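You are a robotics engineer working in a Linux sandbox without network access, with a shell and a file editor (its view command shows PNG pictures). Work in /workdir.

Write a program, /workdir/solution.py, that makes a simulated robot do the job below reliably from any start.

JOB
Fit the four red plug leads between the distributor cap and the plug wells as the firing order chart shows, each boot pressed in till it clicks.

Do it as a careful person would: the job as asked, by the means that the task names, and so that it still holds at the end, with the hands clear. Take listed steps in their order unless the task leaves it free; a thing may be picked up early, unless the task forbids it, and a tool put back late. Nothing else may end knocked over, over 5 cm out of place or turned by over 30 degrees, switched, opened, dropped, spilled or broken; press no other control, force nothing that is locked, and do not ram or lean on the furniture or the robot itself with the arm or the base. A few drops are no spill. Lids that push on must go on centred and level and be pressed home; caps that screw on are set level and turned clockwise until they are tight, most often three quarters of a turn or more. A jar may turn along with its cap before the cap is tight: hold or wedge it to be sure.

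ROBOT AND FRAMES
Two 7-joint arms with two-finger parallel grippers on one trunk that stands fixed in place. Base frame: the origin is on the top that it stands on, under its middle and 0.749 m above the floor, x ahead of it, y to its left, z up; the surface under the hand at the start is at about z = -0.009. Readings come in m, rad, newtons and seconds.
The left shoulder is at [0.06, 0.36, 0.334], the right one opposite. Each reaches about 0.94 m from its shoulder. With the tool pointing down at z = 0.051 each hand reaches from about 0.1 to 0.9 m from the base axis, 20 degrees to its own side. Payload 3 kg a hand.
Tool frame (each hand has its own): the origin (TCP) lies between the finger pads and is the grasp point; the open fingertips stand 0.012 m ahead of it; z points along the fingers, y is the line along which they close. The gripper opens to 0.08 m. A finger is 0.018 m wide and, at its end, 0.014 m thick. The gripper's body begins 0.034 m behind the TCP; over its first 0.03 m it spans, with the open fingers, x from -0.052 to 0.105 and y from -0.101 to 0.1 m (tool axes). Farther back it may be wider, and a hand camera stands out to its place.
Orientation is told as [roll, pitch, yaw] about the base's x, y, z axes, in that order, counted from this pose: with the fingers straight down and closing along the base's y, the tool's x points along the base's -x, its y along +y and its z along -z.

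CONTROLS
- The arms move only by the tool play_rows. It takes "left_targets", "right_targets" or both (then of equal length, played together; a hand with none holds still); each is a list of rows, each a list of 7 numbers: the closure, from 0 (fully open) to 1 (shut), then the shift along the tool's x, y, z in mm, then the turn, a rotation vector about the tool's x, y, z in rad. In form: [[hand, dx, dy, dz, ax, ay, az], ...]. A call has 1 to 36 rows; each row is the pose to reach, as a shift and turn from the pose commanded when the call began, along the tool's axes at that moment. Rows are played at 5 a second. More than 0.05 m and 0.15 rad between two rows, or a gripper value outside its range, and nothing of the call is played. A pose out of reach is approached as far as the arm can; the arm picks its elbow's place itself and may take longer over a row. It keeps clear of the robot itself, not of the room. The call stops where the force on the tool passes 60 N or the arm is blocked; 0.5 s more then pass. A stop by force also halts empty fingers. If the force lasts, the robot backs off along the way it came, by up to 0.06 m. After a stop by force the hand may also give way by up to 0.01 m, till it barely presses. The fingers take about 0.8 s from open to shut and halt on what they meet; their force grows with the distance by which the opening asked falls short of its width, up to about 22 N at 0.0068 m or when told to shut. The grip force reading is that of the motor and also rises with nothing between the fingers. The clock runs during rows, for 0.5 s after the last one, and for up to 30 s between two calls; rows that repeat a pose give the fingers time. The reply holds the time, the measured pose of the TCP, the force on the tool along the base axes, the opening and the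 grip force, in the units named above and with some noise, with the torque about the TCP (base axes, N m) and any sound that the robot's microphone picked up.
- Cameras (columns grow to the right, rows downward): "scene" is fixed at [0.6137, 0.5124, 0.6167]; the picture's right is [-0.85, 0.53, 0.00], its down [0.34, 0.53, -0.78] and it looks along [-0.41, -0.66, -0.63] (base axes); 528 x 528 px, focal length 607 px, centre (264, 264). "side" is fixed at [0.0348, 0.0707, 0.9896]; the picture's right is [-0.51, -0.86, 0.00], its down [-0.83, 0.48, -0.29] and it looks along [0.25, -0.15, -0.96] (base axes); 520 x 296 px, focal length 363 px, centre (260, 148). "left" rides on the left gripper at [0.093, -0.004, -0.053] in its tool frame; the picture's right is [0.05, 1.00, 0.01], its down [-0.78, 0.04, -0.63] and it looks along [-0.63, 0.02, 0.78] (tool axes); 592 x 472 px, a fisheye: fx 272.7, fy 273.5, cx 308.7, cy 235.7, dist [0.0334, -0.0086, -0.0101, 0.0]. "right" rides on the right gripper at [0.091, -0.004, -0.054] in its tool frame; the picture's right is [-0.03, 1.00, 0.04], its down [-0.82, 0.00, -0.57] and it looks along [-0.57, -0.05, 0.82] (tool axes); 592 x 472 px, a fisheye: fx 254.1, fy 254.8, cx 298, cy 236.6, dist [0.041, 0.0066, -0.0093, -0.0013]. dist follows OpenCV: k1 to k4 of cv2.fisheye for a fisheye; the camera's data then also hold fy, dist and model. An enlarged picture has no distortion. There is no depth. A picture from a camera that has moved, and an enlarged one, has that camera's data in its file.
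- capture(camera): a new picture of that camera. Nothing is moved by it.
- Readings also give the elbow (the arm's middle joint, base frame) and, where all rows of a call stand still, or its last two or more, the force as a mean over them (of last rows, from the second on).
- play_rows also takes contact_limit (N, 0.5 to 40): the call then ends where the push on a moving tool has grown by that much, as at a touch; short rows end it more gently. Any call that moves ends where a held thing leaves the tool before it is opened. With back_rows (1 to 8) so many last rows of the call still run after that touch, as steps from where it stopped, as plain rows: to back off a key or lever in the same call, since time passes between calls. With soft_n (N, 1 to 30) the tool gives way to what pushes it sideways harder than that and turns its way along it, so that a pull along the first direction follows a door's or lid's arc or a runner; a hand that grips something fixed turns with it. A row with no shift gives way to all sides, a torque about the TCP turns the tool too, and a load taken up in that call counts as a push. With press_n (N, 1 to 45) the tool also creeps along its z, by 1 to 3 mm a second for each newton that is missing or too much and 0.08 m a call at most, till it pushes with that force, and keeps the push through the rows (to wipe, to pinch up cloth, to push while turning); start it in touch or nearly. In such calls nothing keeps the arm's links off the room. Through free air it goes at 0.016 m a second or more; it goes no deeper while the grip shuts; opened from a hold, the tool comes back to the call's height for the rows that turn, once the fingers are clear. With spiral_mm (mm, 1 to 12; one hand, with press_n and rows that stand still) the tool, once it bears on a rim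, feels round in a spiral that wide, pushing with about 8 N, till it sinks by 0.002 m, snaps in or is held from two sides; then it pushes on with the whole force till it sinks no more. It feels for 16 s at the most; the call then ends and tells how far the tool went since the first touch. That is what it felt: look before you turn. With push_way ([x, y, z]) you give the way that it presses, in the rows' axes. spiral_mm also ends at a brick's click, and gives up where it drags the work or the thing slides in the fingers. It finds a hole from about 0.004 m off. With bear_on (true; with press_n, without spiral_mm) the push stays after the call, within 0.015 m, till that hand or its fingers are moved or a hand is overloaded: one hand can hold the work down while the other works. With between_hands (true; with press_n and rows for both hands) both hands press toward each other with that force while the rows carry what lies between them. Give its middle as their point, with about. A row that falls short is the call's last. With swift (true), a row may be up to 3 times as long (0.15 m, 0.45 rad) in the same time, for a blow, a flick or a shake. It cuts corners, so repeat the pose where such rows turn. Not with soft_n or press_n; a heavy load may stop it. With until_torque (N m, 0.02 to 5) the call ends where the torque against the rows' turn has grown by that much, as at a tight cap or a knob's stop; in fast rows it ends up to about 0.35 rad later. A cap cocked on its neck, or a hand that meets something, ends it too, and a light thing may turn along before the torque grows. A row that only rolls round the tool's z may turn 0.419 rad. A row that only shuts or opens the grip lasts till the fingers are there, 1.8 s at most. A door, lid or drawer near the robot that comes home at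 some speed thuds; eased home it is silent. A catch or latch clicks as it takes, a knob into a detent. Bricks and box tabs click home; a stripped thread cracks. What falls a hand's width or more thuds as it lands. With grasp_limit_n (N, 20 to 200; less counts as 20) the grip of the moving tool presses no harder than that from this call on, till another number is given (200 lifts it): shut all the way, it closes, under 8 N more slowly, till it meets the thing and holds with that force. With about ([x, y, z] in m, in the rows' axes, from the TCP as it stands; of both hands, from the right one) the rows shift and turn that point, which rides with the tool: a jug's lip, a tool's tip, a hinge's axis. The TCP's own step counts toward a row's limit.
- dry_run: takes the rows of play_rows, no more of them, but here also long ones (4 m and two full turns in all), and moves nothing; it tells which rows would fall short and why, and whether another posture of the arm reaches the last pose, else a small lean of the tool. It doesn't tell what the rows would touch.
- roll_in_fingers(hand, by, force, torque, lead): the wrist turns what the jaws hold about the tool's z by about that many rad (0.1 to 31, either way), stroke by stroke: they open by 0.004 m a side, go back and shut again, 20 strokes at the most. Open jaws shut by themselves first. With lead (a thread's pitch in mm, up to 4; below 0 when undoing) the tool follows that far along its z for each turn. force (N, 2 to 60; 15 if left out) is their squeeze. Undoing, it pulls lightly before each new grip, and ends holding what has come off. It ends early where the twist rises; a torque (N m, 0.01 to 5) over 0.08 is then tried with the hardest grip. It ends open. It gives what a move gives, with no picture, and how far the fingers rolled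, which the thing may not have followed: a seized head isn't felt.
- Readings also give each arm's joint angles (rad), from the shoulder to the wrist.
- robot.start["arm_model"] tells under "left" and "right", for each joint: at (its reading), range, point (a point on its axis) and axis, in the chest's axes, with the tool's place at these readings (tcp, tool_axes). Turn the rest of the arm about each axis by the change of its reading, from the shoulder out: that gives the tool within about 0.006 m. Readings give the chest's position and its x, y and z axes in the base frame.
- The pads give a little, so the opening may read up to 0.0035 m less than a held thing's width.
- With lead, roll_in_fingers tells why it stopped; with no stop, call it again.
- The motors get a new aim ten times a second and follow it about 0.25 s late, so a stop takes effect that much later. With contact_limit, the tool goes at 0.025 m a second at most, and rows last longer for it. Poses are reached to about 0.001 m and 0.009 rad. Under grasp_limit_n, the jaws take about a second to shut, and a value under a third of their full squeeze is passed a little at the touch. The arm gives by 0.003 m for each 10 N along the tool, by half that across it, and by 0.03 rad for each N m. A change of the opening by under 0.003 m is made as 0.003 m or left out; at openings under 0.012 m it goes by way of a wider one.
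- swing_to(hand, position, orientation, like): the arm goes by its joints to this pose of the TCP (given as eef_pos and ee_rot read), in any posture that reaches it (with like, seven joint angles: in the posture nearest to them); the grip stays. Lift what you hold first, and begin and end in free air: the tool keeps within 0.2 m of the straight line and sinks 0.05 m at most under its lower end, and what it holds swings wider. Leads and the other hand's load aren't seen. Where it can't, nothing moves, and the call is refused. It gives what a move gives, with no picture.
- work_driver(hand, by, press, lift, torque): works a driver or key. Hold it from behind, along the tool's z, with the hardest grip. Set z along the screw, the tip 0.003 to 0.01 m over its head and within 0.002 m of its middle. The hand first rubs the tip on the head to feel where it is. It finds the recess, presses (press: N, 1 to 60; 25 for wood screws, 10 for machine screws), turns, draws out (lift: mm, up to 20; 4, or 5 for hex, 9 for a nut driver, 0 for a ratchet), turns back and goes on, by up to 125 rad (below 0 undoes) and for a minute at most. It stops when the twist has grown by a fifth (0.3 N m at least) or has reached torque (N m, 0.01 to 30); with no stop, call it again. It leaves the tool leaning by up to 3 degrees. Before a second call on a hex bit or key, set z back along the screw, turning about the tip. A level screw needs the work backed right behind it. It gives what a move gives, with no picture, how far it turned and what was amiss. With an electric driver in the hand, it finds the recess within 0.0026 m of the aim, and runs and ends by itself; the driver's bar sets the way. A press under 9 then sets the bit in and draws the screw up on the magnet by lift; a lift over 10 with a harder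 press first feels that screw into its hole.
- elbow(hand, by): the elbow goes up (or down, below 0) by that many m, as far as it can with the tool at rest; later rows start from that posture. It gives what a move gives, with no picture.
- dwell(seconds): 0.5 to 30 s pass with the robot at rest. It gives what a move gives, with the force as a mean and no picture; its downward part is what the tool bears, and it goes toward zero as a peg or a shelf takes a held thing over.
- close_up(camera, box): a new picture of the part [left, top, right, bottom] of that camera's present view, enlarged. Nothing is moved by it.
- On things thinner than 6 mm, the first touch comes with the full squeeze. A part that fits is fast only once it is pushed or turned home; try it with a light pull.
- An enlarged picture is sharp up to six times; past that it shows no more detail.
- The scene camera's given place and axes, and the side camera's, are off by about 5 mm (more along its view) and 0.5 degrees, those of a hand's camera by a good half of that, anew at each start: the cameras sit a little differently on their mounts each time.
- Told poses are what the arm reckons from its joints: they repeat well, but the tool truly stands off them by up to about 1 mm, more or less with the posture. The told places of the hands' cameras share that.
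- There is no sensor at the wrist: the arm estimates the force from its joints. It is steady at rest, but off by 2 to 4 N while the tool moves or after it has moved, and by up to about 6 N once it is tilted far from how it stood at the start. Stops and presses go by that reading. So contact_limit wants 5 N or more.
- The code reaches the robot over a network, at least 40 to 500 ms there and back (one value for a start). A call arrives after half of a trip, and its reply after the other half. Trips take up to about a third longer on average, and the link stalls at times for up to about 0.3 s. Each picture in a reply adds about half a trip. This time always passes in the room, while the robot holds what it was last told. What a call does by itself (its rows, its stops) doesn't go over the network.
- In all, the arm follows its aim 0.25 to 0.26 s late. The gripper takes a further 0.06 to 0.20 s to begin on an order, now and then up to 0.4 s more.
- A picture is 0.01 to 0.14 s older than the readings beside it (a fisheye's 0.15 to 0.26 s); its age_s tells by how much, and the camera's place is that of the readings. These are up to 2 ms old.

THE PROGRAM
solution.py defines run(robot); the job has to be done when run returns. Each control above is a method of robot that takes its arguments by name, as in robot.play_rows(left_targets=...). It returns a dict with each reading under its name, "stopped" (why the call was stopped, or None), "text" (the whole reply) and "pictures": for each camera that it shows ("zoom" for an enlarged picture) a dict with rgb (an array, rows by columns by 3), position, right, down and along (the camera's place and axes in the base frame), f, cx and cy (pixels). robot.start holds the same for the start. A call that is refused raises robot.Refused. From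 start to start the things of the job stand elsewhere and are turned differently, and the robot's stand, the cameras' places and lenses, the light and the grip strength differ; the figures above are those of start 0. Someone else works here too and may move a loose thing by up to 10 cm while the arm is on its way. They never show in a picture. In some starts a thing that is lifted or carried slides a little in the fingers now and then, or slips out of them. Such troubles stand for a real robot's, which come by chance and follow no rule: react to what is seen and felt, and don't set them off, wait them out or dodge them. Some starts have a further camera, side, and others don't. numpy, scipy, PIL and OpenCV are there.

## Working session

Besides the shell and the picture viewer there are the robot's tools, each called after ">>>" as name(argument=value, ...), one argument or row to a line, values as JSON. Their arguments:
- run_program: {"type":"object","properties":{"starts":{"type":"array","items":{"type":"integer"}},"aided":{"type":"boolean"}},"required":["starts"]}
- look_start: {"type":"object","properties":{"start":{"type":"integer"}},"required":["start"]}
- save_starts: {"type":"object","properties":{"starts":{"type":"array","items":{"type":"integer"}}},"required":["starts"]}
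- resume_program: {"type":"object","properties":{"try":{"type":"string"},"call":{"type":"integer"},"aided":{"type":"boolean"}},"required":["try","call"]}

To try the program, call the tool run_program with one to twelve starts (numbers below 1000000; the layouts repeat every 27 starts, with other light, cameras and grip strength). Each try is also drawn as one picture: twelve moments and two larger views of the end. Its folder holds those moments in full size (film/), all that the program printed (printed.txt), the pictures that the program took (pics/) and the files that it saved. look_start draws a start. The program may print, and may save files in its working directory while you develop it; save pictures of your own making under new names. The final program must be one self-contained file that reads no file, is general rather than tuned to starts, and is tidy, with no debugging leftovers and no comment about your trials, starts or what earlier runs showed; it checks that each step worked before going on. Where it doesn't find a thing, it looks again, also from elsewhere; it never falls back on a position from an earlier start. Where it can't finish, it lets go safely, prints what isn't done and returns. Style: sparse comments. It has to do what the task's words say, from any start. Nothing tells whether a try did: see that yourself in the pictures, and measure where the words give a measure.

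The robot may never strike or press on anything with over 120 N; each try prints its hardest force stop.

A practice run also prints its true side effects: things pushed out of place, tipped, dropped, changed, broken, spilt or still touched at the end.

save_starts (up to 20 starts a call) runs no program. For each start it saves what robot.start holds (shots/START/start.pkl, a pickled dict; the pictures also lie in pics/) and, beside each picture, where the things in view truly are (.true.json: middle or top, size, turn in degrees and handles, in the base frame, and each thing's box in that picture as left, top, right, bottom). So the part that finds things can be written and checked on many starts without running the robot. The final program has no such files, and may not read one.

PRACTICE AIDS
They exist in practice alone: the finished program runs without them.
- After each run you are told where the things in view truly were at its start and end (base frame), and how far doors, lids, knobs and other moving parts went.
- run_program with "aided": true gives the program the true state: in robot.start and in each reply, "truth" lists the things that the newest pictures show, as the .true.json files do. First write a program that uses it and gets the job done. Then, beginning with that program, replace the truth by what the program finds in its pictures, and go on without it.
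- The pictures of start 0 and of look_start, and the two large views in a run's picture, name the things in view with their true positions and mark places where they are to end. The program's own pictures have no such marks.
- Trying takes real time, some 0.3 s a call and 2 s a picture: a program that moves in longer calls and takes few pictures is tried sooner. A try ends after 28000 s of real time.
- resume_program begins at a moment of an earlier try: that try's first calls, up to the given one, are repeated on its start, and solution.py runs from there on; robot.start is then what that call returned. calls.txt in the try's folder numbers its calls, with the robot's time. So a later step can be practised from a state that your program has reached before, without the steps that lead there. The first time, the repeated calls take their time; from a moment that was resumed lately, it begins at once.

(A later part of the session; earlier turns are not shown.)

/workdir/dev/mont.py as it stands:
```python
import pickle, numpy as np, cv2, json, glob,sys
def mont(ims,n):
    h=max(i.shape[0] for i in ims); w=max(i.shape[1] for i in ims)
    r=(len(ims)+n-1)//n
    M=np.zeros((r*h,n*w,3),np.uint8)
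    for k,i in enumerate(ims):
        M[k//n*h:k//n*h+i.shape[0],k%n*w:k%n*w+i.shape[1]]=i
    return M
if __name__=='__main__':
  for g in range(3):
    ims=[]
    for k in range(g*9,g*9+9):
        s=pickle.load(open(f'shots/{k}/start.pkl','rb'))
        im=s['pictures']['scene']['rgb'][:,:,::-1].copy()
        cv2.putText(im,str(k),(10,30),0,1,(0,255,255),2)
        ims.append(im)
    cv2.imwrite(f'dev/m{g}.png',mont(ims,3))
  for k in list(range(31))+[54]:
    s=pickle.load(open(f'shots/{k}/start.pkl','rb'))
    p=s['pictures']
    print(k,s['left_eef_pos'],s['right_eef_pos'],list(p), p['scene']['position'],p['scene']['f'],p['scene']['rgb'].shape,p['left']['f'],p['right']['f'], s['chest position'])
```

```bash
cd /workdir && cat dev/parts/70_plan*
```

```text
# ---------------------------------------------------------------- choosing grasps and ways

EASY = 7  # plans that cost more come close to things or to the joints' ends


@dataclass(eq=False)
class Grasp:
    """`held` is where the boot will sit, in tool axes."""
    pose: Pose
    opening: float
    thickness: float
    held: Boot
    cost: float

    @property
    def on_boot(self):
        return norm(self.held.middle) < 0.02

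    @property
    def above(self):
        return self.pose.shifted(0.06 * unit(across(UP, self.pose.R[:, 1])))


@dataclass(eq=False)
class Plan:
    """With no `hole`, the boot is only laid elsewhere."""
    hand: str
    boot: Boot
    grasp: Grasp
    path: np.ndarray
    goal: Pose
    hole: int
    cost: float


def grasp_at(boot, point, way, radius, slant, roll, skew, table, cost=0):
    """The tool leans by `slant` from the lead's axis, rolled about it; the closing fingers take out the skew."""
    down = turn(roll * way) @ unit(across(-UP + [1e-3, 0, 0], way))
    straighten = turn(skew * down)
    way = straighten @ way
    R = frame(np.cos(slant) * way + abs(np.sin(slant)) * down, np.sign(slant) * way)
    opening = 2 * ((radius + 0.0065) / np.cos(skew) + 0.007 * abs(np.tan(skew)))
    corners = grid([-0.008, 0.008], np.array([-1, 1]) * (opening / 2 + 0.013), [0.012]).reshape(-1, 3) @ R.T
    deepest = (corners @ down).max()
    lifted = (table + 0.0005 - point[2] - corners[:, 2].min()) / max(-down[2], 0.05)
    back = max(deepest - 0.012, lifted)
    if deepest - back < 0.55 * radius:
        return None
    pose = Pose(R, point - back * down)
    held = boot.moved(pose.inverse().then(Pose(straighten, point - straighten @ point)))
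    cost += 0.5 * abs(roll) + 2 * abs(skew) + 100 * max(0, 0.01 - deepest + back)
    return Grasp(pose, opening, 2 * radius, held, cost)


def hand_costs(rig, hand, poses, openings, margin, cable=()):
    """What it costs to have the hand at these poses; infinite where it would hit something."""
    R, p = np.array([pose.R for pose in poses]).transpose(0, 2, 1), np.array([pose.p for pose in poses])[:, None]
    shell, fingers = rig.shell[hand], np.array([finger_spheres(opening) for opening in openings])
    body, tips = p + shell[:, :3] @ R, p + fingers[..., :3] @ R
    body_gap = (np.minimum(rig.room(body), body[..., 2] - rig.stand.table) - shell[:, 3]).min(axis=1)
    tip_gap = (rig.room(tips) - fingers[..., 3]).min(axis=1)
    cables = np.vstack([rig.soft, spheres(cable, CABLE_RADIUS)])
    brush = np.maximum(0, shell[:, 3] + 0.004 - sphere_gap(body, cables)).max(axis=1)
    brush += 3 * np.maximum(0, fingers[..., 3] + 0.004 - sphere_gap(tips, rig.soft)).max(axis=1)
    cost = 40 * brush + (brush / 0.012) ** 2 + ramp(body_gap, 0.012, 0) + 2 * ramp(tip_gap, 0.004, -0.002)
    return np.where((body_gap > margin) & (tip_gap > -0.001), cost, np.inf)


def regret(rig, hand, grasp):
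    """Extra cost of a grasp for being like those that went wrong."""
    return sum(0.7 + (plan.hand == hand) * (0.7 + (norm(plan.grasp.pose.R - grasp.pose.R).max() < 0.3))
               for plan in rig.failed if norm(plan.grasp.pose.p - grasp.pose.p) < 0.02)


def clear_grasps(rig, hand, grasps, cable):
    """Those of the grasps that the hand has room for, the best first."""
    grasps = [replace(g, cost=g.cost + regret(rig, hand, g)) for g in grasps if g]
    for height, share in ((0, 1), (0, 0.3), (0.5, 1), (1, 1)):
        if grasps:
            poses = [g.pose.shifted(height * (g.above.p - g.pose.p)) for g in grasps]
            costs = hand_costs(rig, hand, poses, [share * g.opening for g in grasps], 0.003, cable)
            grasps = [replace(g, cost=g.cost + c / 2) for g, c in zip(grasps, costs) if c < np.inf]
    return sorted(grasps, key=lambda grasp: grasp.cost)


def seat_pose(held, hole, heading):
    """The tool pose that has the held boot home in a hole, the fingers pointing along `heading`."""
    R = frame(-UP, heading) @ frame(held.way, [0, 0, 1]).T
    return Pose(R, hole - held.kind.plug * UP - R @ held.tip)


def heading_of(pose):
    return unit(across(pose.R[:, 2], UP))


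def waiting_pose(seat, kind):
    return seat.shifted((kind.plug + 0.045) * UP - 0.02 * heading_of(seat))


def seat_options(rig, hand, held, hole):
    """(cost, pose) of the ways to put a held boot home, the best first."""
    angles = np.radians([-70, -57, -45, -36, -28, -22, -17, -12, -6, 0, 6, 12, 17, 22, 28, 36, 45, 57, 70])
    poses = [seat_pose(held, rig.stand.holes[hole], turn(a * UP) @ rig.stand.back) for a in angles]
    openings = [2 * held.kind.radius + 0.007] * len(poses)
    costs = 0.8 * np.abs(angles - (0.25 if hole < 4 else -0.25))
    for lift, back in ((0, 0), (0.012, 0.025), (held.kind.plug + 0.03, 0.01)):
        moved = [pose.shifted(lift * UP - back * heading_of(pose)) for pose in poses]
        costs += hand_costs(rig, hand, moved, openings, 0) / 2
    return [(costs[k], poses[k]) for k in np.argsort(costs) if costs[k] < np.inf]


def wraps_hand(R, p, held, mate):
    """Whether, along these poses, the cable from the held boot to its mate gets wound round the hand."""
    x, y, z = unit(np.einsum("nij,ni->nj", R, mate.root + 0.06 * UP - p)).T
    x *= -np.sign(held.way[0])
    roll, pitch = np.unwrap(np.arctan2([y, z], x))
    return np.abs(roll).max() > 3.1 or (mate.seated and np.max((-pitch - np.pi / 2) * np.hypot(x, z)) > 0.2)


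def carry_path(rig, hand, start, end, grasp, mate):
    """Postures that take a held lead from one posture to another on a gentle arc; None if there are none."""
    arm = rig.arms[hand]
    a, b, share = arm.pose(start), arm.pose(end), np.linspace(0, 1, 7)[:, None]
    spin, bow = turn_of(a.R.T @ b.R), 4 * share * (1 - share)
    load = np.vstack([finger_spheres(0.02)] + [grasp.held.balls()] * int(grasp.on_boot))
    seeds = start + share * (end - start)
    for stray, turns in itertools.product((0, 1), (a.R @ turn(share * spin), arm.forward(seeds)[0])):
        detour = (0.02 + 0.4 * abs(b.p[2] - a.p[2])) * UP + stray * rig.random.normal([0.01, 0, 0.05], 0.025)
        q = arm.solve(turns, a.p + share * (b.p - a.p) + bow * detour, seeds, 6)[0]
        fine = np.vstack([np.linspace(u, v, 5) for u, v in zip(q, q[1:])])
        R, p, _, _ = arm.forward(fine)
        turning = norm(turn_of(R[:-1].transpose(0, 2, 1) @ R[1:])).sum()
        if turning > norm(spin) + 1.3 or norm(np.diff(p, axis=0)).sum() > norm(b.p - a.p) + 0.2:
            continue
        if wraps_hand(R, p, grasp.held, mate):
            continue
        carried = p[:, None] + load[:, :3] @ R.transpose(0, 2, 1)
        gap = (np.minimum(rig.room(carried), carried[..., 2] - rig.stand.table - 0.01) - load[:, 3]).min(axis=1)
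        centres, radii = arm.body(fine, np.vstack([load, rig.shell[hand]]))
        brush = (radii - sphere_gap(centres, rig.soft)).max(axis=1)
        if (gap.min() > min(0.01, gap[0] - 0.002, gap[-1] - 0.002) and rig.arm_gap(hand, fine).min() > 0
                and brush.max() < max(0, brush[0], brush[-1]) + 0.008):
            return q
    return None


def working_postures(rig, hand, outer, inner):
    """(cost, posture) for the outer pose, from which the arm can go straight on to the inner one, with some play."""
    arm = rig.arms[hand]
    q = rig.postures(hand, outer)[:12]
    further, reached = arm.solve(inner.R, inner.p, q)
    centres, radii = arm.body(further, np.zeros((0, 4)))
    costs = np.maximum(arm.strain(q), arm.strain(further)) + norm(further - q)
    costs += 1.5 * ramp((rig.room(centres) - radii).min(axis=1), 0.04, 0)
    costs += 30 * np.maximum(0, radii - sphere_gap(centres, rig.soft)).max(axis=1)
    for lean in (-0.1, 0.1):
        leaning, able = arm.solve(inner.R @ turn([0, lean, 0]), inner.p, further, 10)
        costs += 1.5 * ~(able & (norm(leaning - further) < 0.5) & (rig.arm_gap(hand, leaning, -1) > -0.003))
    usable = reached & (rig.arm_gap(hand, further) > 0) & (norm(further - q) < 1)
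    return list(zip(costs[usable], q[usable]))


def best_plan(rig, hand, boot, mate, choices, hole=None):
    """The cheapest way to carry out one of the choices, each a grasp with its (cost, outer pose, goal) ends."""
    pairs, known = [], {}
    for grasp, ends in choices:
        if len({pair[1] for pair in pairs}) == (8 if hole is None else 15):
            break
        starts = ends and working_postures(rig, hand, grasp.above, grasp.pose)
        for cost, outer, goal in ends if starts else ():
            key = tuple(np.round(np.append(goal.R, goal.p), 2))
            if key not in known:
                known[key] = working_postures(rig, hand, outer, goal)
            found = [(grasp.cost + cost + a + b + 0.2 * norm(q - r), grasp, goal, q, r)
                     for (a, q), (b, r) in itertools.product(starts, known[key]) if np.abs(q - r).max() < 3.6]
            found = (pair for pair in sorted(found, key=lambda pair: pair[0])[:30]
                     if not wraps_hand(*rig.arms[hand].forward(np.linspace(*pair[3:], 12))[:2], grasp.held, mate))
            pairs += itertools.islice(found, 3)
    for cost, grasp, goal, q, r in sorted(pairs, key=lambda pair: pair[0])[:120]:
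        path = carry_path(rig, hand, q, r, grasp, mate)
        if path is not None:
            return Plan(hand, boot, grasp, path, goal, hole, cost)
    return None


def varied(items, pose_of, count, angle):
    """The first few items whose poses differ."""
    chosen = []
    for item in items:
        pose = pose_of(item)
        if len(chosen) < count and all(norm(turn_of(pose_of(c).R.T @ pose.R)) + 10 * norm(pose_of(c).p - pose.p) > angle
                                       for c in chosen):
            chosen.append(item)
    return chosen


def plan_fitting(rig, hand, boot, mate, hole, cable=()):
    kind = boot.kind
    point = boot.at(kind.plug + (0.0168 if kind.name == "short" else 0.0205))
    rolls = np.arange(-180, 180, 15) if abs(boot.way[2]) > 0.2 else (0, -8, 8)
    angles = np.radians(list(itertools.product((50, 57, 64), rolls, (0, -15, 15, -28, 28))))
    grasps = [grasp_at(boot, point, boot.way, kind.radius, *a, rig.stand.table, 3 * (a[0] - angles[0, 0])) for a in angles]
    grasps = clear_grasps(rig, hand, grasps, cable)
    choices = []
    for grasp in dict.fromkeys(grasps[:3] + varied(grasps, lambda g: g.pose, 10, 0.2) + varied(grasps, lambda g: g.pose, 5, 0.7)):
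        seats = seat_options(rig, hand, grasp.held, hole)
        choices.append((grasp, [(cost, waiting_pose(seat, kind), seat) for cost, seat in seats]))
    dbg("  plan", hand, kind.name, boot.tip, "grasps", len(grasps), "seats", [len(c[1]) for c in choices])
    plan = best_plan(rig, hand, boot, mate, choices, hole)
    return plan and replace(plan, cost=plan.cost + 1.5 * max(0, plan.cost - EASY))


def lying(kind, middle, way):
    return Boot(kind, middle + way * (kind.plug + kind.body) / 2, way)


def bench_spots(rig, lead, boot):
    """(cost, where the boot could lie, the boot to lay down for that): itself, or its mate, which draws it along."""
    stand, mate = rig.stand, lead.mate(boot)
    outward = stand.pose.R[:, 1] * (1 if boot is lead.short else -1)
    for place in grid(np.arange(-0.26, -0.07, 0.02), np.arange(-0.3, 0.42, 0.03), [boot.kind.radius]).reshape(-1, 3):
        middle = stand.pose.world(place)
        span = across(middle - mate.root, UP)
        stretch = norm(span) / lead.length
        if mate.seated:
            spot = laid = lying(boot.kind, middle, unit(span))
            cost = 12 * abs(stretch - 0.85) if stretch < 0.9 else np.inf
        elif span @ unit(boot.middle - mate.root) > 0.9 * lead.length:
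            spot = laid = lying(boot.kind, middle, unit(unit(span) + across(boot.way, UP)))
            cost = 10 * abs(stretch - np.clip(stretch, 1.07, 1.25))
        else:
            way = unit(1.12 * lead.length * outward + (place[0] + rig.random.uniform(0.13, 0.26)) * stand.back)
            spot, laid = lying(boot.kind, middle, way), lying(mate.kind, middle - 1.13 * lead.length * way, -way)
            cost = 2.5 + 20 * ramp(rig.room(laid.at([0, 0.03])).min(), 0.02, 0.005)
        if cost < 20 and norm(middle - boot.middle) > 0.03:
            yield cost + 4 * norm(middle - boot.middle) - spot.way @ outward, spot, laid


def resting_places(rig, lead, boot, hole):
    """A few (cost, boot as laid down) after which the boot can be taken and fitted."""
    costs, spots, laid = zip(*bench_spots(rig, lead, boot))
    grasps = [grasp_at(b, b.middle, b.way, b.kind.radius, 1.0, 0, 0, rig.stand.table) for b in spots]
    costs = costs + rig.random.uniform(0, 0.5, len(costs))
    for shift in np.array([[0, 0, 0], [0.015, 0, 0], [-0.015, 0, 0], [0, 0.02, 0], [0, -0.02, 0]]):
        poses = [grasp.pose.shifted(shift) for grasp in grasps]
        costs += np.minimum(hand_costs(rig, "left", poses, [0.04] * len(poses), 0.003), 3)
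    places, doubt, middles = [], np.zeros(len(costs)), np.array([spot.middle for spot in spots])
    while len(places) < 14 and sum(fitting < EASY - 1 for _, fitting, _ in places) < 3:
        k = np.argmin(costs + doubt)
        plans = [plan_fitting(rig, hand, spots[k], lead.mate(boot), hole) for hand in HANDS]
        fitting = min([25] + [plan.cost for plan in plans if plan])
        places.append((costs[k] - costs.min(), fitting, laid[k]))
        dbg("   place", rig.stand.pose.local(spots[k].middle), laid[k].kind.name, "%.1f %.1f" % places[-1][:2])
        doubt = np.maximum(doubt, fitting * np.exp(-(norm(middles - middles[k]) / (0.025 + 0.002 * fitting)) ** 2))
    return [(cost + fitting, place) for cost, fitting, place in places if fitting < 25]


def plan_shifting(rig, hand, lead, boot, places):
    """Take the boot any way round, or else the rest of its lead, and lay it at one of the places."""
    table, places = rig.stand.table, [(cost, place) for cost, place in places if place.kind.name == boot.kind.name]
    if not places:
        return None
    mate, line = lead.mate(boot), lead.line if boot is lead.short else lead.line[::-1]
    holds = [(cost, end.middle, end.way, end.kind.radius) for cost, end in ((0, boot), (6, mate))
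             if end.score > 0.3 and not end.seated]
    holds += [(1.5 + 0.12 * k, line[k - 1:k + 2].mean(axis=0), unit(line[k - 2] - line[k + 2]), CABLE_RADIUS)
              for k in range(2, len(line) - (15 if mate.seated else 2), 3)]
    grasps = []
    for cost, point, way, radius in holds:
        rolls = (0, -20, 20, -40, 40) if point[2] > table + 0.018 else (0,)
        for slant, roll, skew in np.radians(list(itertools.product((52, 70, 90, -70, 110, 128, -90, -110, -128),
                                                                  rolls, (0, -25, 25, -50, 50)))):
            grasps.append(grasp_at(boot, np.maximum(point, [-9, -9, table + radius]), way, radius, slant, roll, skew, table,
                                   cost + abs(np.cos(slant)) * (3 if cost else 0.5)))
    choices = []
    for grasp in varied(clear_grasps(rig, hand, grasps, line), lambda g: g.pose, 40, 0.7):
        ends = []
        for cost, place in places:
            full = frame(place.way, UP) @ frame(grasp.pose.R @ grasp.held.way, -grasp.pose.R[:, 2]).T
            for share in (1, 0.5):
                R = turn(share * turn_of(full)) @ grasp.pose.R
                goal = Pose(R, place.middle - R @ grasp.held.middle)
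                lowest = table + 0.0085 - (finger_spheres(0.03)[:, :3] @ R.T)[:, 2].min()
                goal.p[2] = max(lowest, grasp.pose.p[2] - 0.04) if mate.seated else lowest
                extra = hand_costs(rig, hand, [goal], [0.03], 0.003)[0]
                if extra < np.inf:
                    ends.append((cost + extra + (1 - share) * 2 * norm(turn_of(full)), goal.shifted(0.05 * UP), goal))
        choices.append((grasp, sorted(ends, key=lambda end: end[0])[:3]))
    dbg("  shift", hand, len(grasps), [len(c[1]) for c in choices])
    return best_plan(rig, hand, boot, mate, choices)
```

```bash
cd /workdir && cat dev/parts/80_act*; cat dev/dbg.py
```

```text
# ---------------------------------------------------------------- handling a boot

def look_in_hand(rig, hand, held, cameras, strict=True):
    """Where the boot really sits in the fingers."""
    if rig.width(hand) < 2 * held.kind.radius - 0.005:
        raise Trouble("the boot slipped out of the fingers")
    pose = rig.pose(hand)
    views = [rig.zoom(camera, pose.world(held.at(0.4 * held.kind.length)), 0.8 * held.kind.length) for camera in cameras]
    for view in views:
        features(view)
        view.pose = pose.inverse().then(view.pose)
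    seen = measure_held(views, held)
    A = frame(held.way, [0, 1, 0])
    dbg("HELD", len(views), "%.2f" % seen.score, "tip", ((seen.tip - held.tip) @ A * 1000).round(1), "tilt", np.degrees(seen.way @ A)[:2].round(1))
    keep("held%03d" % len(rig.robot.calls), (views, held, seen, pose))
    if seen.score < 0.12 and strict:
        raise Trouble("the boot is not seen in the fingers")
    return seen if seen.score >= 0.12 else held


def drift(rig, hand, boot):
    """How far a boot is off its expected place, as far as one camera can tell."""
    view = rig.zoom(hand, boot.middle, 0.06)
    seen = fit_boot([view], boot, 0.003, 0.025)
    sight = unit(boot.middle - view.pose.p)
    shift = across(seen.middle - boot.middle, sight)
    dbg("PRE", "%.2f" % seen.score, (shift * 1000).round(1), seen.way - boot.way)
    keep("pre%03d" % len(rig.robot.calls), (view, boot, seen))
    if seen.score < 0.3 or norm(shift) > 0.008:
        raise Trouble("the boot is no longer where it was")
    lying = boot.middle[2] < rig.stand.table + 2 * boot.kind.radius
    return shift - lying * sight * shift[2] / min(sight[2], -0.5)


def close_on(rig, plan):
    excess = rig.grip(plan.hand, 0) - plan.grasp.thickness
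    dbg("WIDTH", excess, plan.grasp.thickness)
    if not -0.005 < excess < (0.8 * plan.grasp.thickness if plan.hole is None else 0.005):
        raise Trouble("the fingers did not close on the lead")


def settle_grip(rig, plan):
    """Closing may squeeze a boot along its axis; take it anew till it sits as planned."""
    hand, held = plan.hand, plan.grasp.held
    for _ in range(2):
        slip = (look_in_hand(rig, hand, held, [hand], strict=False).middle - held.middle) @ held.way
        if -0.002 < slip < 0.006:
            return
        dbg("REGRIP", round(slip * 1000, 1))
        pose = rig.pose(hand)
        rig.grip(hand, rig.width(hand) + 0.007)
        rig.slide(hand, pose.shifted(slip * pose.R @ held.way), step=0.003, contact_limit=8)
        close_on(rig, plan)


def pick_up(rig, plan):
    hand, grasp = plan.hand, plan.grasp
    rig.park(other_hand(hand))
    rig.grip(hand, grasp.opening)
    if not rig.travel(hand, plan.path[:1]):
        raise Trouble("no free way to the lead")
    goal = grasp.pose.shifted(drift(rig, hand, plan.boot) if grasp.on_boot else 0)
    if rig.slide(hand, goal.shifted(0.35 * (grasp.above.p - grasp.pose.p)), step=0.012):
        raise Trouble("the hand met something on its way down")
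    rig.slide(hand, goal, step=0.004, contact_limit=8)
    if norm(rig.pose(hand).p - goal.p) > 0.005:
        raise Trouble("the hand did not get down to the lead")
    close_on(rig, plan)
    if plan.hole is not None:
        settle_grip(rig, plan)
    if rig.slide(hand, grasp.above, step=0.005, contact_limit=15):
        raise Trouble("the lead was lost while lifting it")


def set_down(rig, hand, pose):
    rig.slide(hand, pose, step=0.005, contact_limit=7)


def carry(rig, plan):
    try:
        rig.follow(plan.hand, plan.path[1:])
    except Trouble:
        if norm(rig.pose(plan.hand).p - plan.grasp.above.p) < 0.02:
            set_down(rig, plan.hand, plan.grasp.pose)
        raise
    if rig.width(plan.hand) < 0.002:
        raise Trouble("the lead slipped out of the fingers")


def hover(rig, hand, held, mouth, height):
    """Hold the boot upright with its tip at that height over a hole; gives the pose that has it home."""
    for swerve in (0, 0.1, -0.1, 0.2, -0.2, 0.35, -0.35, 0.5, -0.5):
        pose = rig.pose(hand)
        seat = seat_pose(held, mouth, turn(swerve * UP) @ heading_of(pose))
        heights = [max(height, (pose.world(held.tip)[2] - mouth[2] + height) / 2), height]
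        stages = [seat.shifted((held.kind.plug + h) * UP) for h in heights]
        if hand_costs(rig, hand, [seat.shifted(0.003 * UP)], [rig.width(hand)], -0.003)[0] < np.inf and rig.can_slide(hand, *stages, seat):
            rig.insist(rig.slide(hand, *stages, step=0.005, contact_limit=20))
            return seat
    raise Trouble("the boot cannot be brought upright over its hole")


def bear_on(rig, hand, held, seat, rest, forces):
    """Push on a boot in its hole with one force after the other, or pull (below 0), yielding to side loads and tilt."""
    upright = seat.R
    for force in forces:
        pose, (load, torque) = rig.pose(hand), rig.wrench(hand) - rest
        lever = pose.R @ held.at(0.3 * held.kind.plug)
        tilt = across(torque - np.cross(lever, load), UP)
        upright = turn(0.035 * max(0, norm(tilt) - 0.1) * unit(tilt)) @ upright
        tight = abs(force) > 45
        twists = tight * 0.06 * np.array([0, 1, 1, -1, -1, 1, 1, 0, 0])
        spins = across(turn_of(upright @ pose.R.T), UP) + twists[:, None] * UP
        shift = 0.00013 * across(load, UP) - tight * 0.00017 * (force - rig.wrench(hand)[0, 2]) * UP
        options = {} if tight else dict(press_n=abs(force), push_way=(pose.R.T @ -UP * np.sign(force)).tolist())
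        rig.play(hand, [Pose(turn(spin) @ pose.R, pose.p + shift - np.cross(spin, lever)) for spin in spins], **options)
        A = frame(UP, heading_of(seat))
        dbg("PRESS", force, rig.sounds, ((rig.pose(hand).p - seat.p) @ A * 1000).round(1), np.degrees(turn_of(rig.pose(hand).R @ seat.R.T) @ A)[:2].round(1), ((rig.wrench(hand) - rest)[0] @ A).round())
        yield force, rig.pose(hand).p[2] - seat.p[2]


def press(rig, hand, held, seat):
    """Feel for the hole and push the boot in till it clicks, or else draw it out again; tells whether it clicked."""
    rig.sounds, rest, plug = "", rig.wrench(hand), held.kind.plug
    rig.play(hand, [rig.pose(hand)] * 11, press_n=12, spiral_mm=4, push_way=(seat.R.T @ -UP).tolist())
    off = rig.pose(hand).p - seat.p
    dbg("PRESS0", rig.sounds, (off @ frame(UP, heading_of(seat)) * 1000).round(1))
    if "snap" not in rig.sounds and norm(off[:2]) < 0.0075 and off[2] < plug + 0.002:
        for force, height in bear_on(rig, hand, held, seat, rest, [14, 21, 27, 33, 39, 45, 45] + [50] * 10):
            if "snap" in rig.sounds or height < -0.006 or (force > 25 and height > plug - 0.003):
                break
        for _, height in bear_on(rig, hand, held, seat, rest, [4, -6, -12, -18, -25, -32, -39, -45] + [-48] * 10):
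            if "snap" in rig.sounds or height > plug:
                break
    return "snap" in rig.sounds


def insert(rig, plan, cameras):
    hand, held, mouth = plan.hand, plan.grasp.held, rig.stand.holes[plan.hole]
    for _ in range(3):
        held = look_in_hand(rig, hand, held, cameras)
        if norm(rig.pose(hand).R @ held.way + UP) > 0.06:
            hover(rig, hand, held, mouth, 0.04)
            held = look_in_hand(rig, hand, held, cameras)
        seat = hover(rig, hand, held, mouth, 0.003)
        if press(rig, hand, held, seat):
            return Boot(held.kind, mouth - held.kind.plug * UP, -UP, 1.0, plan.hole)
        keep("fail%03d" % len(rig.robot.calls), [rig.zoom(c, mouth, 0.045) for c in cameras])
        pose = rig.pose(hand)
        clear = pose.shifted((seat.p[2] - pose.p[2] + held.kind.plug + 0.04) * UP)
        rig.insist(rig.slide(hand, clear, step=0.005, contact_limit=20))
    raise Trouble("the boot did not click")


def arch(first, second, length, play):
    """Spheres that cover the cable from a boot to its mate, which is dragged along if it is loose."""
    t, span = np.linspace(0, 1, 30)[:, None], across(second.root - first.root, UP)
    end = second.root - (not second.seated) * max(0, norm(span) - 0.65 * length) * unit(span)
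    for lever in np.arange(0.02, 0.4, 0.01):
        line = ((1 - t) ** 2 * (1 + 2 * t) * first.root + t ** 2 * (3 - 2 * t) * end
                - 3 * lever * t * (1 - t) * ((1 - t) * first.way + t * second.seated * second.way))
        if norm(np.diff(line, axis=0)).sum() > length:
            break
    return np.hstack([line, CABLE_RADIUS + play * (4 * t * (1 - t) if second.seated else t)])


def fit(rig, lead, plan, seated):
    """Press the held boot home under the other hand's camera, or else take it back to the bench."""
    hand, other, boot = plan.hand, other_hand(plan.hand), plan.grasp.held.moved(rig.pose(plan.hand))
    cable = arch(boot, lead.mate(boot), lead.length, 0.07)
    try:
        watched = rig.watch(other, boot.at(0.005), heading_of(plan.goal), cable)
        seated.append(insert(rig, plan, HANDS if watched else [hand]))
    except Trouble as trouble:
        dbg("TROUBLE0", trouble)
        if rig.width(hand) > 0.002:
            rig.insist(rig.slide(hand, rig.arms[hand].pose(plan.path[-1]), step=0.005, contact_limit=20))
            with rig.minding(cable):
                rig.park(other)
            rig.follow(hand, plan.path[-2::-1])
            set_down(rig, hand, plan.grasp.pose)
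        raise
    rig.hard = np.vstack([rig.hard, seated[-1].balls()])
    with rig.minding(cable):
        rig.rise(other)


def withdraw(rig, hand, opening, away):
    """Let go and move the hand out into free air."""
    rig.grip(hand, max(opening, rig.width(hand) + 0.009))
    backward = -rig.pose(hand).R[:, 2]
    rig.back_off(hand, 0.035, backward)
    if hand_costs(rig, hand, [rig.pose(hand)], [0.06], 0)[0] < 0.5:
        rig.grip(hand, 0.06)
    rig.back_off(hand, 0.06, backward + 0.5 * UP + away)
    rig.rise(hand)


# ---------------------------------------------------------------- the job

def next_steps(bench, wiring, seated):
    """The (lead, boot, hole) that could be done next."""
    filled = {boot.hole for boot in seated}
    for _, tower, well in wiring:
        if tower not in filled:
            return [(lead, lead.short, tower) for lead in bench.leads
                    if not lead.short.seated and lead.long.hole == (well if well in filled else None)]
        if well not in filled:
            return [(lead, lead.long, well) for lead in bench.leads if lead.short.hole == tower and not lead.long.seated]
    return []


def choose(rig, bench, steps, shifts):
    """The lead to take and the plan for it: fit its boot, or else lay it where it can be taken better.

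    Leads on top come first, and of them those beside the stand, which the fitted ones would shut in.
    """
    def burden(step):
        return round(bench.burden(step[0]), 1)

    found = []
    for _, group in itertools.groupby(sorted(steps, key=burden), key=burden):
        group = list(group)
        for lead, boot, hole in group:
            rig.hard, rig.soft = bench.obstacles(lead)
            urgency = 4 * (rig.stand.pose.local(boot.middle)[0] > -0.12) * (len(group) > 1)
            plans = (plan_fitting(rig, hand, boot, lead.mate(boot), hole, lead.line) for hand in HANDS if boot.score > 0.3)
            found += [(plan.cost - urgency, lead, plan) for plan in plans if plan]
        for lead, boot, hole in group if all(cost > EASY + 3 * shifts for cost, _, _ in found) else ():
            rig.hard, rig.soft = bench.obstacles(lead)
            places = resting_places(rig, lead, boot, hole)
            plans = (plan_shifting(rig, hand, lead, end, places) for hand in HANDS for end in (lead.short, lead.long))
            found += [(plan.cost + 1 + 3 * shifts, lead, plan) for plan in plans if plan]
        if any(cost < 2 * EASY + 1 for cost, _, _ in found):
            break
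    rig.hard, rig.soft = bench.obstacles()
    if not found:
        raise Trouble("no way to take the next boot" if steps else "the next lead was not made out")
    return min(found, key=lambda item: item[0])[1:]


def carry_out(rig, bench, lead, plan, seated):
    hand, mate, count = plan.hand, lead.mate(plan.boot), len(seated)
    try:
        pick_up(rig, plan)
        rig.hard, rig.soft = bench.obstacles(lead)
        carry(rig, plan)
        if plan.hole is None:
            set_down(rig, hand, plan.goal)
        else:
            fit(rig, lead, plan, seated)
    finally:
        if rig.closure[hand] == 1 or norm(rig.pose(hand).p - plan.grasp.pose.p) < 0.05:
            boot, home = plan.grasp.held.moved(rig.pose(hand)), len(seated) > count
            if mate.seated and home:
                rig.soft = np.vstack([rig.soft, arch(boot, mate, lead.length, 0.01)])
            rig.soft[:, 3] += 0.03 * ramp(rig.soft[:, 2] - rig.stand.table, 0.12, 0.22)
            withdraw(rig, hand, 0 if home else plan.grasp.opening + 0.004, 0.5 * unit(across(boot.root - mate.root, UP)))


def work(rig, wiring, seated):
    setbacks, shifts, lengths = 0, 0, []
    for turn_number in range(36):
        plan = None
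        try:
            views = scan(rig, 0.012 * min(1 + setbacks, 4))
            dbg("CHECK", [round(float(seat_score(views, boot)), 2) for boot in seated])
            seated[:] = [boot for boot in seated if seat_score(views, boot) > 0.35]
            bench = study(views, rig.stand, seated, wiring, lengths)
            rig.hard, rig.soft = bench.obstacles()
            keep("scan%02d" % turn_number, dict(views=views, stand=rig.stand, seated=seated, boots=bench.boots, cloud=bench.cloud, leads=bench.leads, call=len(rig.robot.calls)))
            dbg("SCAN", turn_number, len(views), " ".join("%s%.2f" % (b.kind.name[0], b.score) for b in bench.boots if not b.seated), [(l.short.hole, l.long.hole, round(float(l.length), 3), int(np.ceil(bench.burden(l)))) for l in bench.leads])
            del views
            if len(seated) == 8 or setbacks == 6:
                return
            lead, plan = choose(rig, bench, next_steps(bench, wiring, seated), shifts)
            dbg("PLAN", turn_number, "h%s" % plan.hole, plan.boot.kind.name, rig.stand.pose.local(plan.boot.middle).round(3), plan.boot.way.round(2), describe(plan, rig.stand), "#%d" % len(rig.robot.calls))
            carry_out(rig, bench, lead, plan, seated)
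            setbacks, shifts = 0, (shifts + 1) * (plan.hole is None)
        except Trouble as trouble:
            dbg("TROUBLE", trouble)
            print("Looking again: %s." % trouble)
            setbacks += 1
            rig.failed += [plan] if plan else []


def run(robot):
    rig, wiring, seated = Rig(robot), [], []
    try:
        locate_stand(rig)
        wiring = read_wiring(rig, measure_stand(rig))
        work(rig, wiring, seated)
        for hand in HANDS:
            rig.park(hand)
    except Trouble as trouble:
        print("Stopped: %s." % trouble)
    filled = {boot.hole for boot in seated}
    missing = ["%s %d" % (name, number) for number, *holes in sorted(wiring)
               for name, hole in zip(("tower", "well"), holes) if hole not in filled]
    print("All four leads are fitted." if len(filled) == 8 else "Not done: no boot in %s." % (", ".join(missing) or "any hole"))


# ================= DEV ONLY
import pickle as _pk, time as _time, traceback as _tb, zlib as _zl
np.set_printoptions(precision=4, suppress=True, linewidth=200)
_LOG = []
def dbg(*a):
    open("dbg.txt", "a").write(" ".join(str(x) for x in a) + "\n")
class _Rec:
    def __init__(s, r):
        s._r = r; s.start = r.start; s.Refused = r.Refused; s.calls = []
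    def __getattr__(s, name):
        def f(**kw):
            try: out = getattr(s._r, name)(**kw)
            except s._r.Refused as e:
                s.calls.append((name, kw, str(e))); dbg("#%d" % len(s.calls), name, "REFUSED", e); raise
            s.calls.append((name, kw, out if len(s.calls) < 2 else {k: v for k, v in out.items() if k != "pictures"}))
            h = kw.get("hand") or ("left" if "left_targets" in kw else "right")
            if "time_s" in out and name in ("play_rows", "swing_to"):
                ex = [x for x in out["text"].split("\n") if not x.startswith(("left_", "right_", "chest", "time_s", "stops so far", "left joints", "right joints"))]
                e = ""
                if "like" in kw: e = "dq %.2f" % np.abs(np.array(kw["like"]) - out[h + "_joint angles"]).max()
                dbg("#%d" % len(s.calls), name, h, out["time_s"], out[h + "_eef_pos"], "F", out[h + "_ft_force"], "w", out[h + "_width"], "q", np.round(out[h + "_joint angles"], 2), e, *ex)
            else: dbg("#%d" % len(s.calls), name, kw.get("camera", ""), kw.get("box", ""))
            return out
        return f
_run = run
def run(robot):
    r = _Rec(robot); t = _time.process_time()
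    try: _run(r)
    except Exception:
        dbg(_tb.format_exc()); print("CRASH", _tb.format_exc()[-300:])
    import resource
    dbg("cpu", round(_time.process_time() - t), "rssMB", resource.getrusage(0).ru_maxrss // 1000)
    for i in range(0, len(r.calls), 40):
        open("rec%02d.bin" % (i // 40), "wb").write(_zl.compress(_pk.dumps((r.start if i == 0 else None, r.calls[i:i + 40])), 1))
def _plain(o):
    if isinstance(o, dict): return {k: _plain(v) for k, v in o.items()}
    if isinstance(o, (list, tuple)): return [_plain(v) for v in o]
    if type(o).__name__ in ("View", "Pose", "Stand", "Boot", "Lead", "Kind"):
        d = {k: _plain(v) for k, v in vars(o).items() if k not in ("maps", "ridges", "soft")}
        if "rgb" in d: d["rgb"] = np.clip(d["rgb"] + .5, 0, 255).astype(np.uint8)
        return dict(d, _cls=type(o).__name__)
    return o
def keep(name, o):
    open(name + ".bin", "wb").write(_zl.compress(_pk.dumps(_plain(o)), 1))
def describe(p,S):
    g=p.grasp; y=g.pose.R[:,1]; h=S.pose.R.T@heading_of(p.goal)
    return '%s c%.1f g%.1f sl%d ro%d sk%d az%d'%(p.hand[0],p.cost,g.cost,round(np.degrees(np.arccos(g.held.way[2]))),round(np.degrees(np.arcsin(y[2]))),round(np.degrees(np.arcsin(y@p.boot.way))),round(np.degrees(np.arctan2(h[1],h[0]))))
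```

```bash
cd /workdir && ls runs | head -50; grep -rl "dry_run" dev runs --include=*.py --include=*.txt 2>/dev/null | head; cat dev/e1.py; cat dev/sum.py; cat dev/common.py | head -60
```

```text
013_start108
013_start110
013_start112
013_start113
013_start114
013_start115
013_start116
013_start119
013_start120
013_start121
013_start122
013_start123
014_start1
014_start10
014_start21
014_start22
017_start17
017_start18
017_start19
017_start20
017_start23
017_start24
017_start25
017_start26
020_start0
020_start1
020_start10
020_start17
020_start20
020_start23
020_start26
020_start3
021_start36
021_start37
021_start44
021_start48
021_start53
021_start57
exec(open('/workdir/dev/common.py').read())
import re
np.set_printoptions(precision=2)
for a in sys.argv[1:]:
  d='runs/'+a; L=open(d+'/dbg.txt').read().split('\n'); rig=None
  for i,l in enumerate(L):
    if not l.startswith('TROUBLE0 the boot cannot'): continue
    pl=next(x for x in L[i::-1] if x.startswith('PLAN')); n=int(pl.split()[1]); h=int(pl.split()[2][1]); hand='left' if ' l c' in pl else 'right'
    k=int(next(x for x in L[i::-1] if x.startswith('#')).split()[0][1:])
    o=scan_of(d,n); rig=rig or fake_rig(d,o['stand']); B=bench_of(o)
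    loc=np.array([float(x) for x in re.findall(r'\[(.*?)\]',pl)[0].split()])
    lead=min(B.leads,key=lambda x:min(norm(o['stand'].pose.local(b.middle)-loc) for b in (x.short,x.long)))
    rig.hard,rig.soft=B.obstacles(lead)
    rig.reading=next(c[2] for c in rig.robot.calls[k-1::-1] if c[0] in('swing_to','play_rows') and isinstance(c[2],dict))
    views,held,seen,pose=kept(d+'/held%03d.bin'%k); mouth=rig.stand.holes[h]; arm=rig.arms[hand]
    print(a,n,h,hand,rig.joints(hand),'dq',next(x for x in L[i::-1] if 'swing_to '+hand in x).split('dq')[1],L[i-1][5:])
    seat=seat_pose(seen,mouth,heading_of(pose)); stages=[seat.shifted((seen.kind.plug+x)*UP) for x in (.024,.003)]+[seat]
    q=[rig.joints(hand)];ok=[]
    for x,y in zip([pose]+stages,stages):
        for p in x.line_to(y,.02,.1): s,r=arm.solve(p.R,p.p,q[-1]); q.append(s[0]); ok.append(int(r[0]))
    q=np.array(q); c,r=arm.body(q,rig.shell[hand]); g=(rig.room(c)-r).min(axis=0)
    print('    hand',hand_costs(rig,hand,[seat.shifted(.003*UP)],[rig.width(hand)],-.003),ok,'step %.2f'%norm(np.diff(q,axis=0)).max(),'gaps',(rig.arm_gap(hand,q)*1000).round(),g.argmin(),q[-1])
import sys,re
for d in sys.argv[1:]:
    print('==',d); out=''
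    for l in open('/workdir/runs/'+d+'/dbg.txt'):
        l=re.sub(' +',' ',l.rstrip()).replace('None','-').replace('[ ','[').replace(' ]',']')
        w=l.split(' ')
        if w[0]=='SCAN':
            links=re.findall(r'\((\S+), (\S+), (\S+), (\d+)\)',l)
            out+='\n%s) %s %s'%(w[1],''.join(sorted(x[0] for x in w[3:] if re.match('[sl]0',x))),' '.join(a+b+('*' if int(e) else '')+('(%s)'%c if abs(float(c)-.393)>.012 else '') for a,b,c,e in links))
        elif w[0]=='PLAN':
            v=[float(x) for x in re.findall(r'-?\d*\.\d*',' '.join(re.findall(r'\[(.*?)\]',l)))]
            out+=' | %s %s (%d,%d,%d) %s'%(w[2],w[3][0],v[0]*100,v[1]*100,v[2]*100,l.split('] ')[-1])
        elif w[0]=='HELD':
            v=[float(x) for x in ' '.join(re.findall(r'\[(.*?)\]',l)).split()]
            if abs(v[2])>3.5 or abs(v[4])>5 or float(w[2])<.15: out+=' H%s(%s,%dmm,%d°)'%(w[1],w[2][1:],v[2],v[4])
        elif w[0]=='PRESS0': out+=' P'+('!' if 'snap' in l else '')
        elif w[0]=='PRESS' and 'snap' in l and out[-1]=='P': out+=w[1]+'!'
        elif w[0]=='REGRIP': out+=' RG'
        elif w[0]=='TROUBLE': out+=' T:'+l[8:48]
        elif 'passed its limit' in l and w[0][0]=='#': out+=' STOP'+w[0]
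        elif 'REFUSED' in l: out+=' ref'
        elif w[0] in('Traceback','cpu'): out+='\n'+l
    print(out[1:])
import glob,pickle,sys,os,time
sys.path.insert(0,'/workdir/dev')
from mont import mont
for f in sorted(glob.glob('/workdir/dev/parts/*.py')): exec(compile(open(f).read(),f,'exec'))
np.set_printoptions(precision=4,suppress=True,linewidth=170)
def save(name,ims,n):
    out=[]
    for i in ims:
        i=np.clip(i,0,255).astype(np.uint8)
        out.append(np.dstack([i]*3) if i.ndim==2 else i[:,:,::-1])
    cv2.imwrite('/workdir/dev/'+name+'.png',mont(out,n))
import zlib
def dbg(*a): print(*a)
def load(d):
    calls=[];start=None
    for f in sorted(glob.glob(d+'/rec*.bin')):
        s,c=pickle.loads(zlib.decompress(open(f,'rb').read())); start=start or s; calls+=c
    return start,calls
def _obj(o):
    if isinstance(o,list): return [_obj(v) for v in o]
    if isinstance(o,dict):
        d={k:_obj(v) for k,v in o.items()}
        if '_cls' in d:
            x=object.__new__(globals()[d.pop('_cls')])
            if 'rgb' in d: d.update(rgb=d['rgb'].astype(np.float32),maps=None,ridges=None,soft={})
            vars(x).update(d); return x
        return d
    return o
def kept(f): return _obj(pickle.loads(zlib.decompress(open(f,'rb').read())))
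def keep(*a): pass
def overlay(v,b,size=220,R=.055):
    c=b.at(b.kind.length/2); A=frame(c-v.pose.p,v.pose.R[:,0]); g=np.linspace(-R,R,size)
    im=v.colours(c+grid(g,g)[...,::-1]@A[:,:2].T); im=np.ascontiguousarray(255*(np.clip(im,0,255)/255)**.6)
    p,ch=outline(b.kind,b.tip[None],b.way[None],v.pose.p,0)
    q=(p[0,0]-v.pose.p)@A; q=q[:,:2]/q[:,2:]*norm(c-v.pose.p)
    for (x,y),k in zip((q/R+1)/2*(size-1),ch): cv2.circle(im,(int(round(x)),int(round(y))),1,[(0,255,0),(0,0,255),(255,255,255)][k],-1)
    return im
class FakeRobot:
    def __init__(s,d):
        s.start,s.calls=load(d); s.k=0
    def capture(s,camera): return s.calls[camera=='right'][2]
def fake_rig(d,S):
    rig=Rig(FakeRobot(d)); rig.stand=S; rig.reading=dict(rig.reading)
    for h,y in(('left',.58),('right',-.58)):
        q,ok=rig.arms[h].solve(TOOL_DOWN,np.array([.33,y,.44]),np.array([-.3,-.7,-.28,2.45,-.18,1.4,-.5]))
        rig.reading.update({h+'_joint angles':q[0],h+'_eef_pos':[.33,y,.44],h+'_ee_rot':[0,0,0]})
    return rig
def describe(p,S):
    g=p.grasp; y=g.pose.R[:,1]; h=S.pose.R.T@heading_of(p.goal)
    return '%s c%.1f g%.1f sl%d ro%d sk%d az%d'%(p.hand[0],p.cost,g.cost,round(np.degrees(np.arccos(g.held.way[2]))),round(np.degrees(np.arcsin(y[2]))),round(np.degrees(np.arcsin(y@p.boot.way))),round(np.degrees(np.arctan2(h[1],h[0]))))
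def call(d,k):
    return pickle.loads(zlib.decompress(open(d+'/rec%02d.bin'%((k-1)//40),'rb').read()))[1][(k-1)%40]
def light_load(d):
    out=[];start=None
    for f in sorted(glob.glob(d+'/rec*.bin')):
        s,c=pickle.loads(zlib.decompress(open(f,'rb').read())); start=start or s
        for n,k,o in c:
            if isinstance(o,dict) and len(out)>2: o={a:b for a,b in o.items() if a!='pictures'}
            out.append((n,k,o))
    return start,out
```

```bash
cd /workdir && cp solution.py /tmp/sol_021.py && cat > solution.py <<'E'
def run(robot):
    for rows in ([[0,0,0,50,0,0,0]], [[0,0,0,50,0,0,0],[0,-900,0,50,0,0,0]], [[0,0,0,0,0,0,1.5],[0,0,0,0,0,0,3.0]], [[0,0,0,0,0,0,-1.5],[0,0,0,0,0,0,-3.0]],[[0,200,0,0,0,0,0],[0,450,0,0,0,0,0]],[[0,0,0,0,0,1.4,0]],[[0,0,0,0,0,-1.8,0]]):
        try:
            r = robot.dry_run(left_targets=rows)
            print(rows, {k: v for k, v in r.items() if k != "pictures"})
        except robot.Refused as e:
            print("REF", e)
E
```

```text
(no output)
```

>>> run_program(
  starts=[0],
  aided=true,
)

```text
start 0: the program ran to its end; ended at 3 s after 7 calls; force stops 0; side effects: none; picture: runs/022_start0/film.png
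truly, at the start (base frame, m): plug lead middle [0.203, -0.009, -0.004]; short lead boot middle [0.225, 0.207, -0.001], turned -6.0 degrees; long lead boot middle [0.178, -0.238, 0.001], turned -6.0 degrees; plug lead middle [0.219, -0.115, -0.004]; short lead boot middle [0.254, 0.1, -0.001], turned -9.0 degrees; long lead boot middle [0.182, -0.342, 0.001], turned -9.0 degrees; plug lead middle [0.276, -0.168, -0.002]; short lead boot middle [0.295, 0.047, -0.001], turned 5.0 degrees; long lead boot middle [0.285, -0.395, 0.001], turned 11.0 degrees; plug lead middle [0.309, -0.009, -0.001]; short lead boot middle [0.4, 0.185, -0.001], turned -33.0 degrees; long lead boot middle [0.26, -0.232, 0.01], turned 0.0 degrees; firing order chart middle [0.591, -0.137, 0.121], turned -103.0 degrees; shimmed tappet middle [0.42, -0.525, 0.004], turned -53.0 degrees; shimmed tappet middle [0.306, -0.536, 0.004], turned -110.0 degrees; shimmed tappet middle [0.244, -0.484, 0.004], turned -127.0 degrees
truly, at the end (base frame, m): plug lead middle [0.203, -0.009, -0.004]; short lead boot middle [0.225, 0.207, -0.001], turned -6.0 degrees; long lead boot middle [0.178, -0.238, 0.001], turned -6.0 degrees; plug lead middle [0.219, -0.115, -0.004]; short lead boot middle [0.254, 0.1, -0.001], turned -9.0 degrees; long lead boot middle [0.182, -0.342, 0.001], turned -9.0 degrees; plug lead middle [0.276, -0.168, -0.002]; short lead boot middle [0.295, 0.047, -0.001], turned 5.0 degrees; long lead boot middle [0.285, -0.395, 0.001], turned 11.0 degrees; plug lead middle [0.309, -0.009, -0.001]; short lead boot middle [0.4, 0.185, -0.001], turned -33.0 degrees; long lead boot middle [0.26, -0.232, 0.01], turned 0.0 degrees; firing order chart middle [0.591, -0.137, 0.121],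 turned -103.0 degrees; shimmed tappet middle [0.42, -0.525, 0.004], turned -53.0 degrees; shimmed tappet middle [0.306, -0.536, 0.004], turned -110.0 degrees; shimmed tappet middle [0.244, -0.484, 0.004], turned -127.0 degrees
 'plug lead', 'centre': [0.203, -0.009, -0.004], 'corners': [[0.182, -0.203, 0.001], [0.222, 0.185, -0.001], [0.222, 0.185, -0.001], [0.182, -0.203, 0.001]], 'top_z': 0.002}, {'name': 'short lead boot', 'centre': [0.225, 0.207, -0.001], 'size': [0.016, 0.016, 0.044], 'yaw': -6.0, 'tilt': 90, 'foot_top_z': [-0.012, 0.009]}, {'name': 'long lead boot', 'centre': [0.178, -0.238, 0.001], 'size': [0.02, 0.02, 0.07], 'yaw': -6.0, 'tilt': 90, 'foot_top_z': [-0.012, 0.014]}, {'name': 'plug lead', 'centre': [0.219, -0.115, -0.004], 'corners': [[0.187, -0.307, 0.001], [0.25, 0.078, -0.001], [0.25, 0.078, -0.001], [0.187, -0.307, 0.001]], 'top_z': 0.002}, {'name': 'short lead boot', 'centre': [0.254, 0.1, -0.001], 'size': [0.016, 0.016, 0.044], 'yaw': -9.0, 'tilt': 90, 'foot_top_z': [-0.012, 0.009]}, {'name': 'long lead boot', 'centre': [0.182, -0.342, 0.001], 'size': [0.02, 0.02, 0.07], 'yaw': -9.0, 'tilt': 90, 'foot_top_z': [-0.012, 0.014]}, {'name': 'plug lead', 'centre': [0.276, -0.168, -0.002], 'corners': [[0.279, -0.361, 0.001], [0.295, 0.024, -0.001], [0.295, 0.024, -0.001], [0.279, -0.361, 0.001]], 'top_z': 0.002}, {'name': 'short lead boot', 'centre': [0.295, 0.047, -0.001], 'size': [0.016, 0.016, 0.044], 'yaw': 5.0, 'tilt': 91, 'foot_top_z': [-0.011, 0.01]}, {'name': 'long lead boot', 'centre': [0.285, -0.395, 0.001], 'size': [0.02, 0.02, 0.07], 'yaw': 11.0, 'tilt': 90, 'foot_top_z': [-0.012, 0.014]}, {'name': 'plug lead', 'centre': [0.309, -0.009, -0.001], 'corners': [[0.388, 0.167, -0.001], [0.388, 0.167, -0.001], [0.266, -0.198, 0.007], [0.266, -0.198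, 0.007]], 'top_z': 0.007}, {'name': 'short lead boot', 'centre': [0.4, 0.185, -0.001], 'size': [0.016, 0.016, 0.044], 'yaw': -33.0, 'tilt': 90, 'foot_top_z': [-0.012, 0.009]}, {'name': 'long lead boot', 'centre': [0.26, -0.232, 0.01], 'size': [0.02, 0.02, 0.07], 'yaw': 0.0, 'tilt': 95, 'foot_top_z': [-0.007, 0.027]}, {'name': 'firing order chart', 'centre': [0.591, -0.137, 0.121], 'size': [0.411, 0.188, 0.26], 'yaw': -103.0, 'tilt': 0, 'foot_top_z': [-0.009, 0.251]}, {'name': 'shimmed tappet', 'centre': [0.42, -0.525, 0.004], 'size': [0.034, 0.034, 0.026], 'yaw': -53.0, 'tilt': 0, 'foot_top_z': [-0.009, 0.017]}, {'name': 'shimmed tappet', 'centre': [0.306, -0.536, 0.004], 'size': [0.034, 0.034, 0.026], 'yaw': -110.0, 'tilt': 0, 'foot_top_z': [-0.009, 0.017]}, {'name': 'shimmed tappet', 'centre': [0.244, -0.484, 0.004], 'size': [0.034, 0.034, 0.026], 'yaw': -127.0, 'tilt': 0, 'foot_top_z': [-0.009, 0.017]}]}
```

```bash
cd /workdir && sed "s/'truth'.*//" runs/022_start0/printed.txt | cut -c1-900 | head -20; cp /tmp/sol_021.py solution.py
```

```text
[[0, 0, 0, 50, 0, 0, 0]] {'stopped': None, 'text': 'every row is in reach', 'every row is in reach': '', 
[[0, 0, 0, 50, 0, 0, 0], [0, -900, 0, 50, 0, 0, 0]] {'stopped': None, 'text': 'left hand would fall short: row 2 (row 2: the arm is stretched; short by 0.662 m and 0.0 rad; no clear posture reaches the last pose from here)', 'left hand would fall short': 'row 2 (row 2: the arm is stretched; short by 0.662 m and 0.0 rad; no clear posture reaches the last pose from here)', 
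[[0, 0, 0, 0, 0, 0, 1.5], [0, 0, 0, 0, 0, 0, 3.0]] {'stopped': None, 'text': 'every row is in reach', 'every row is in reach': '', 
[[0, 0, 0, 0, 0, 0, -1.5], [0, 0, 0, 0, 0, 0, -3.0]] {'stopped': None, 'text': 'left hand would fall short: row 2 (row 2: joint 7 at its end (1 is at the shoulder); short by 0.0 m and 0.768 rad; another posture of the arm reaches the last pose)', 'left hand would fall short': 'row 2 (row 2: joint 7 at its end (1 is at the shoulder); short by 0.0 m and 0.768 rad; another posture of the arm reaches the last pose)', 
[[0, 200, 0, 0, 0, 0, 0], [0, 450, 0, 0, 0, 0, 0]] {'stopped': None, 'text': 'every row is in reach', 'every row is in reach': '', 
[[0, 0, 0, 0, 0, 1.4, 0]] {'stopped': None, 'text': 'left hand would fall short: row 1 (row 1: the arm is stretched; short by 0.0 m and 0.122 rad; no clear posture reaches the last pose from here; it does with the tool turned by [-0.087, 0.0, 0.524] rad about the base axes)', 'left hand would fall short': 'row 1 (row 1: the arm is stretched; short by 0.0 m and 0.122 rad; no clear posture reaches the last pose from here; it does with the tool turned by [-0.087, 0.0, 0.524] rad about the base axes)', 
[[0, 0, 0, 0, 0, -1.8, 0]] {'stopped': None, 'text': 'every row is in reach', 'every row is in reach': '', 
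```

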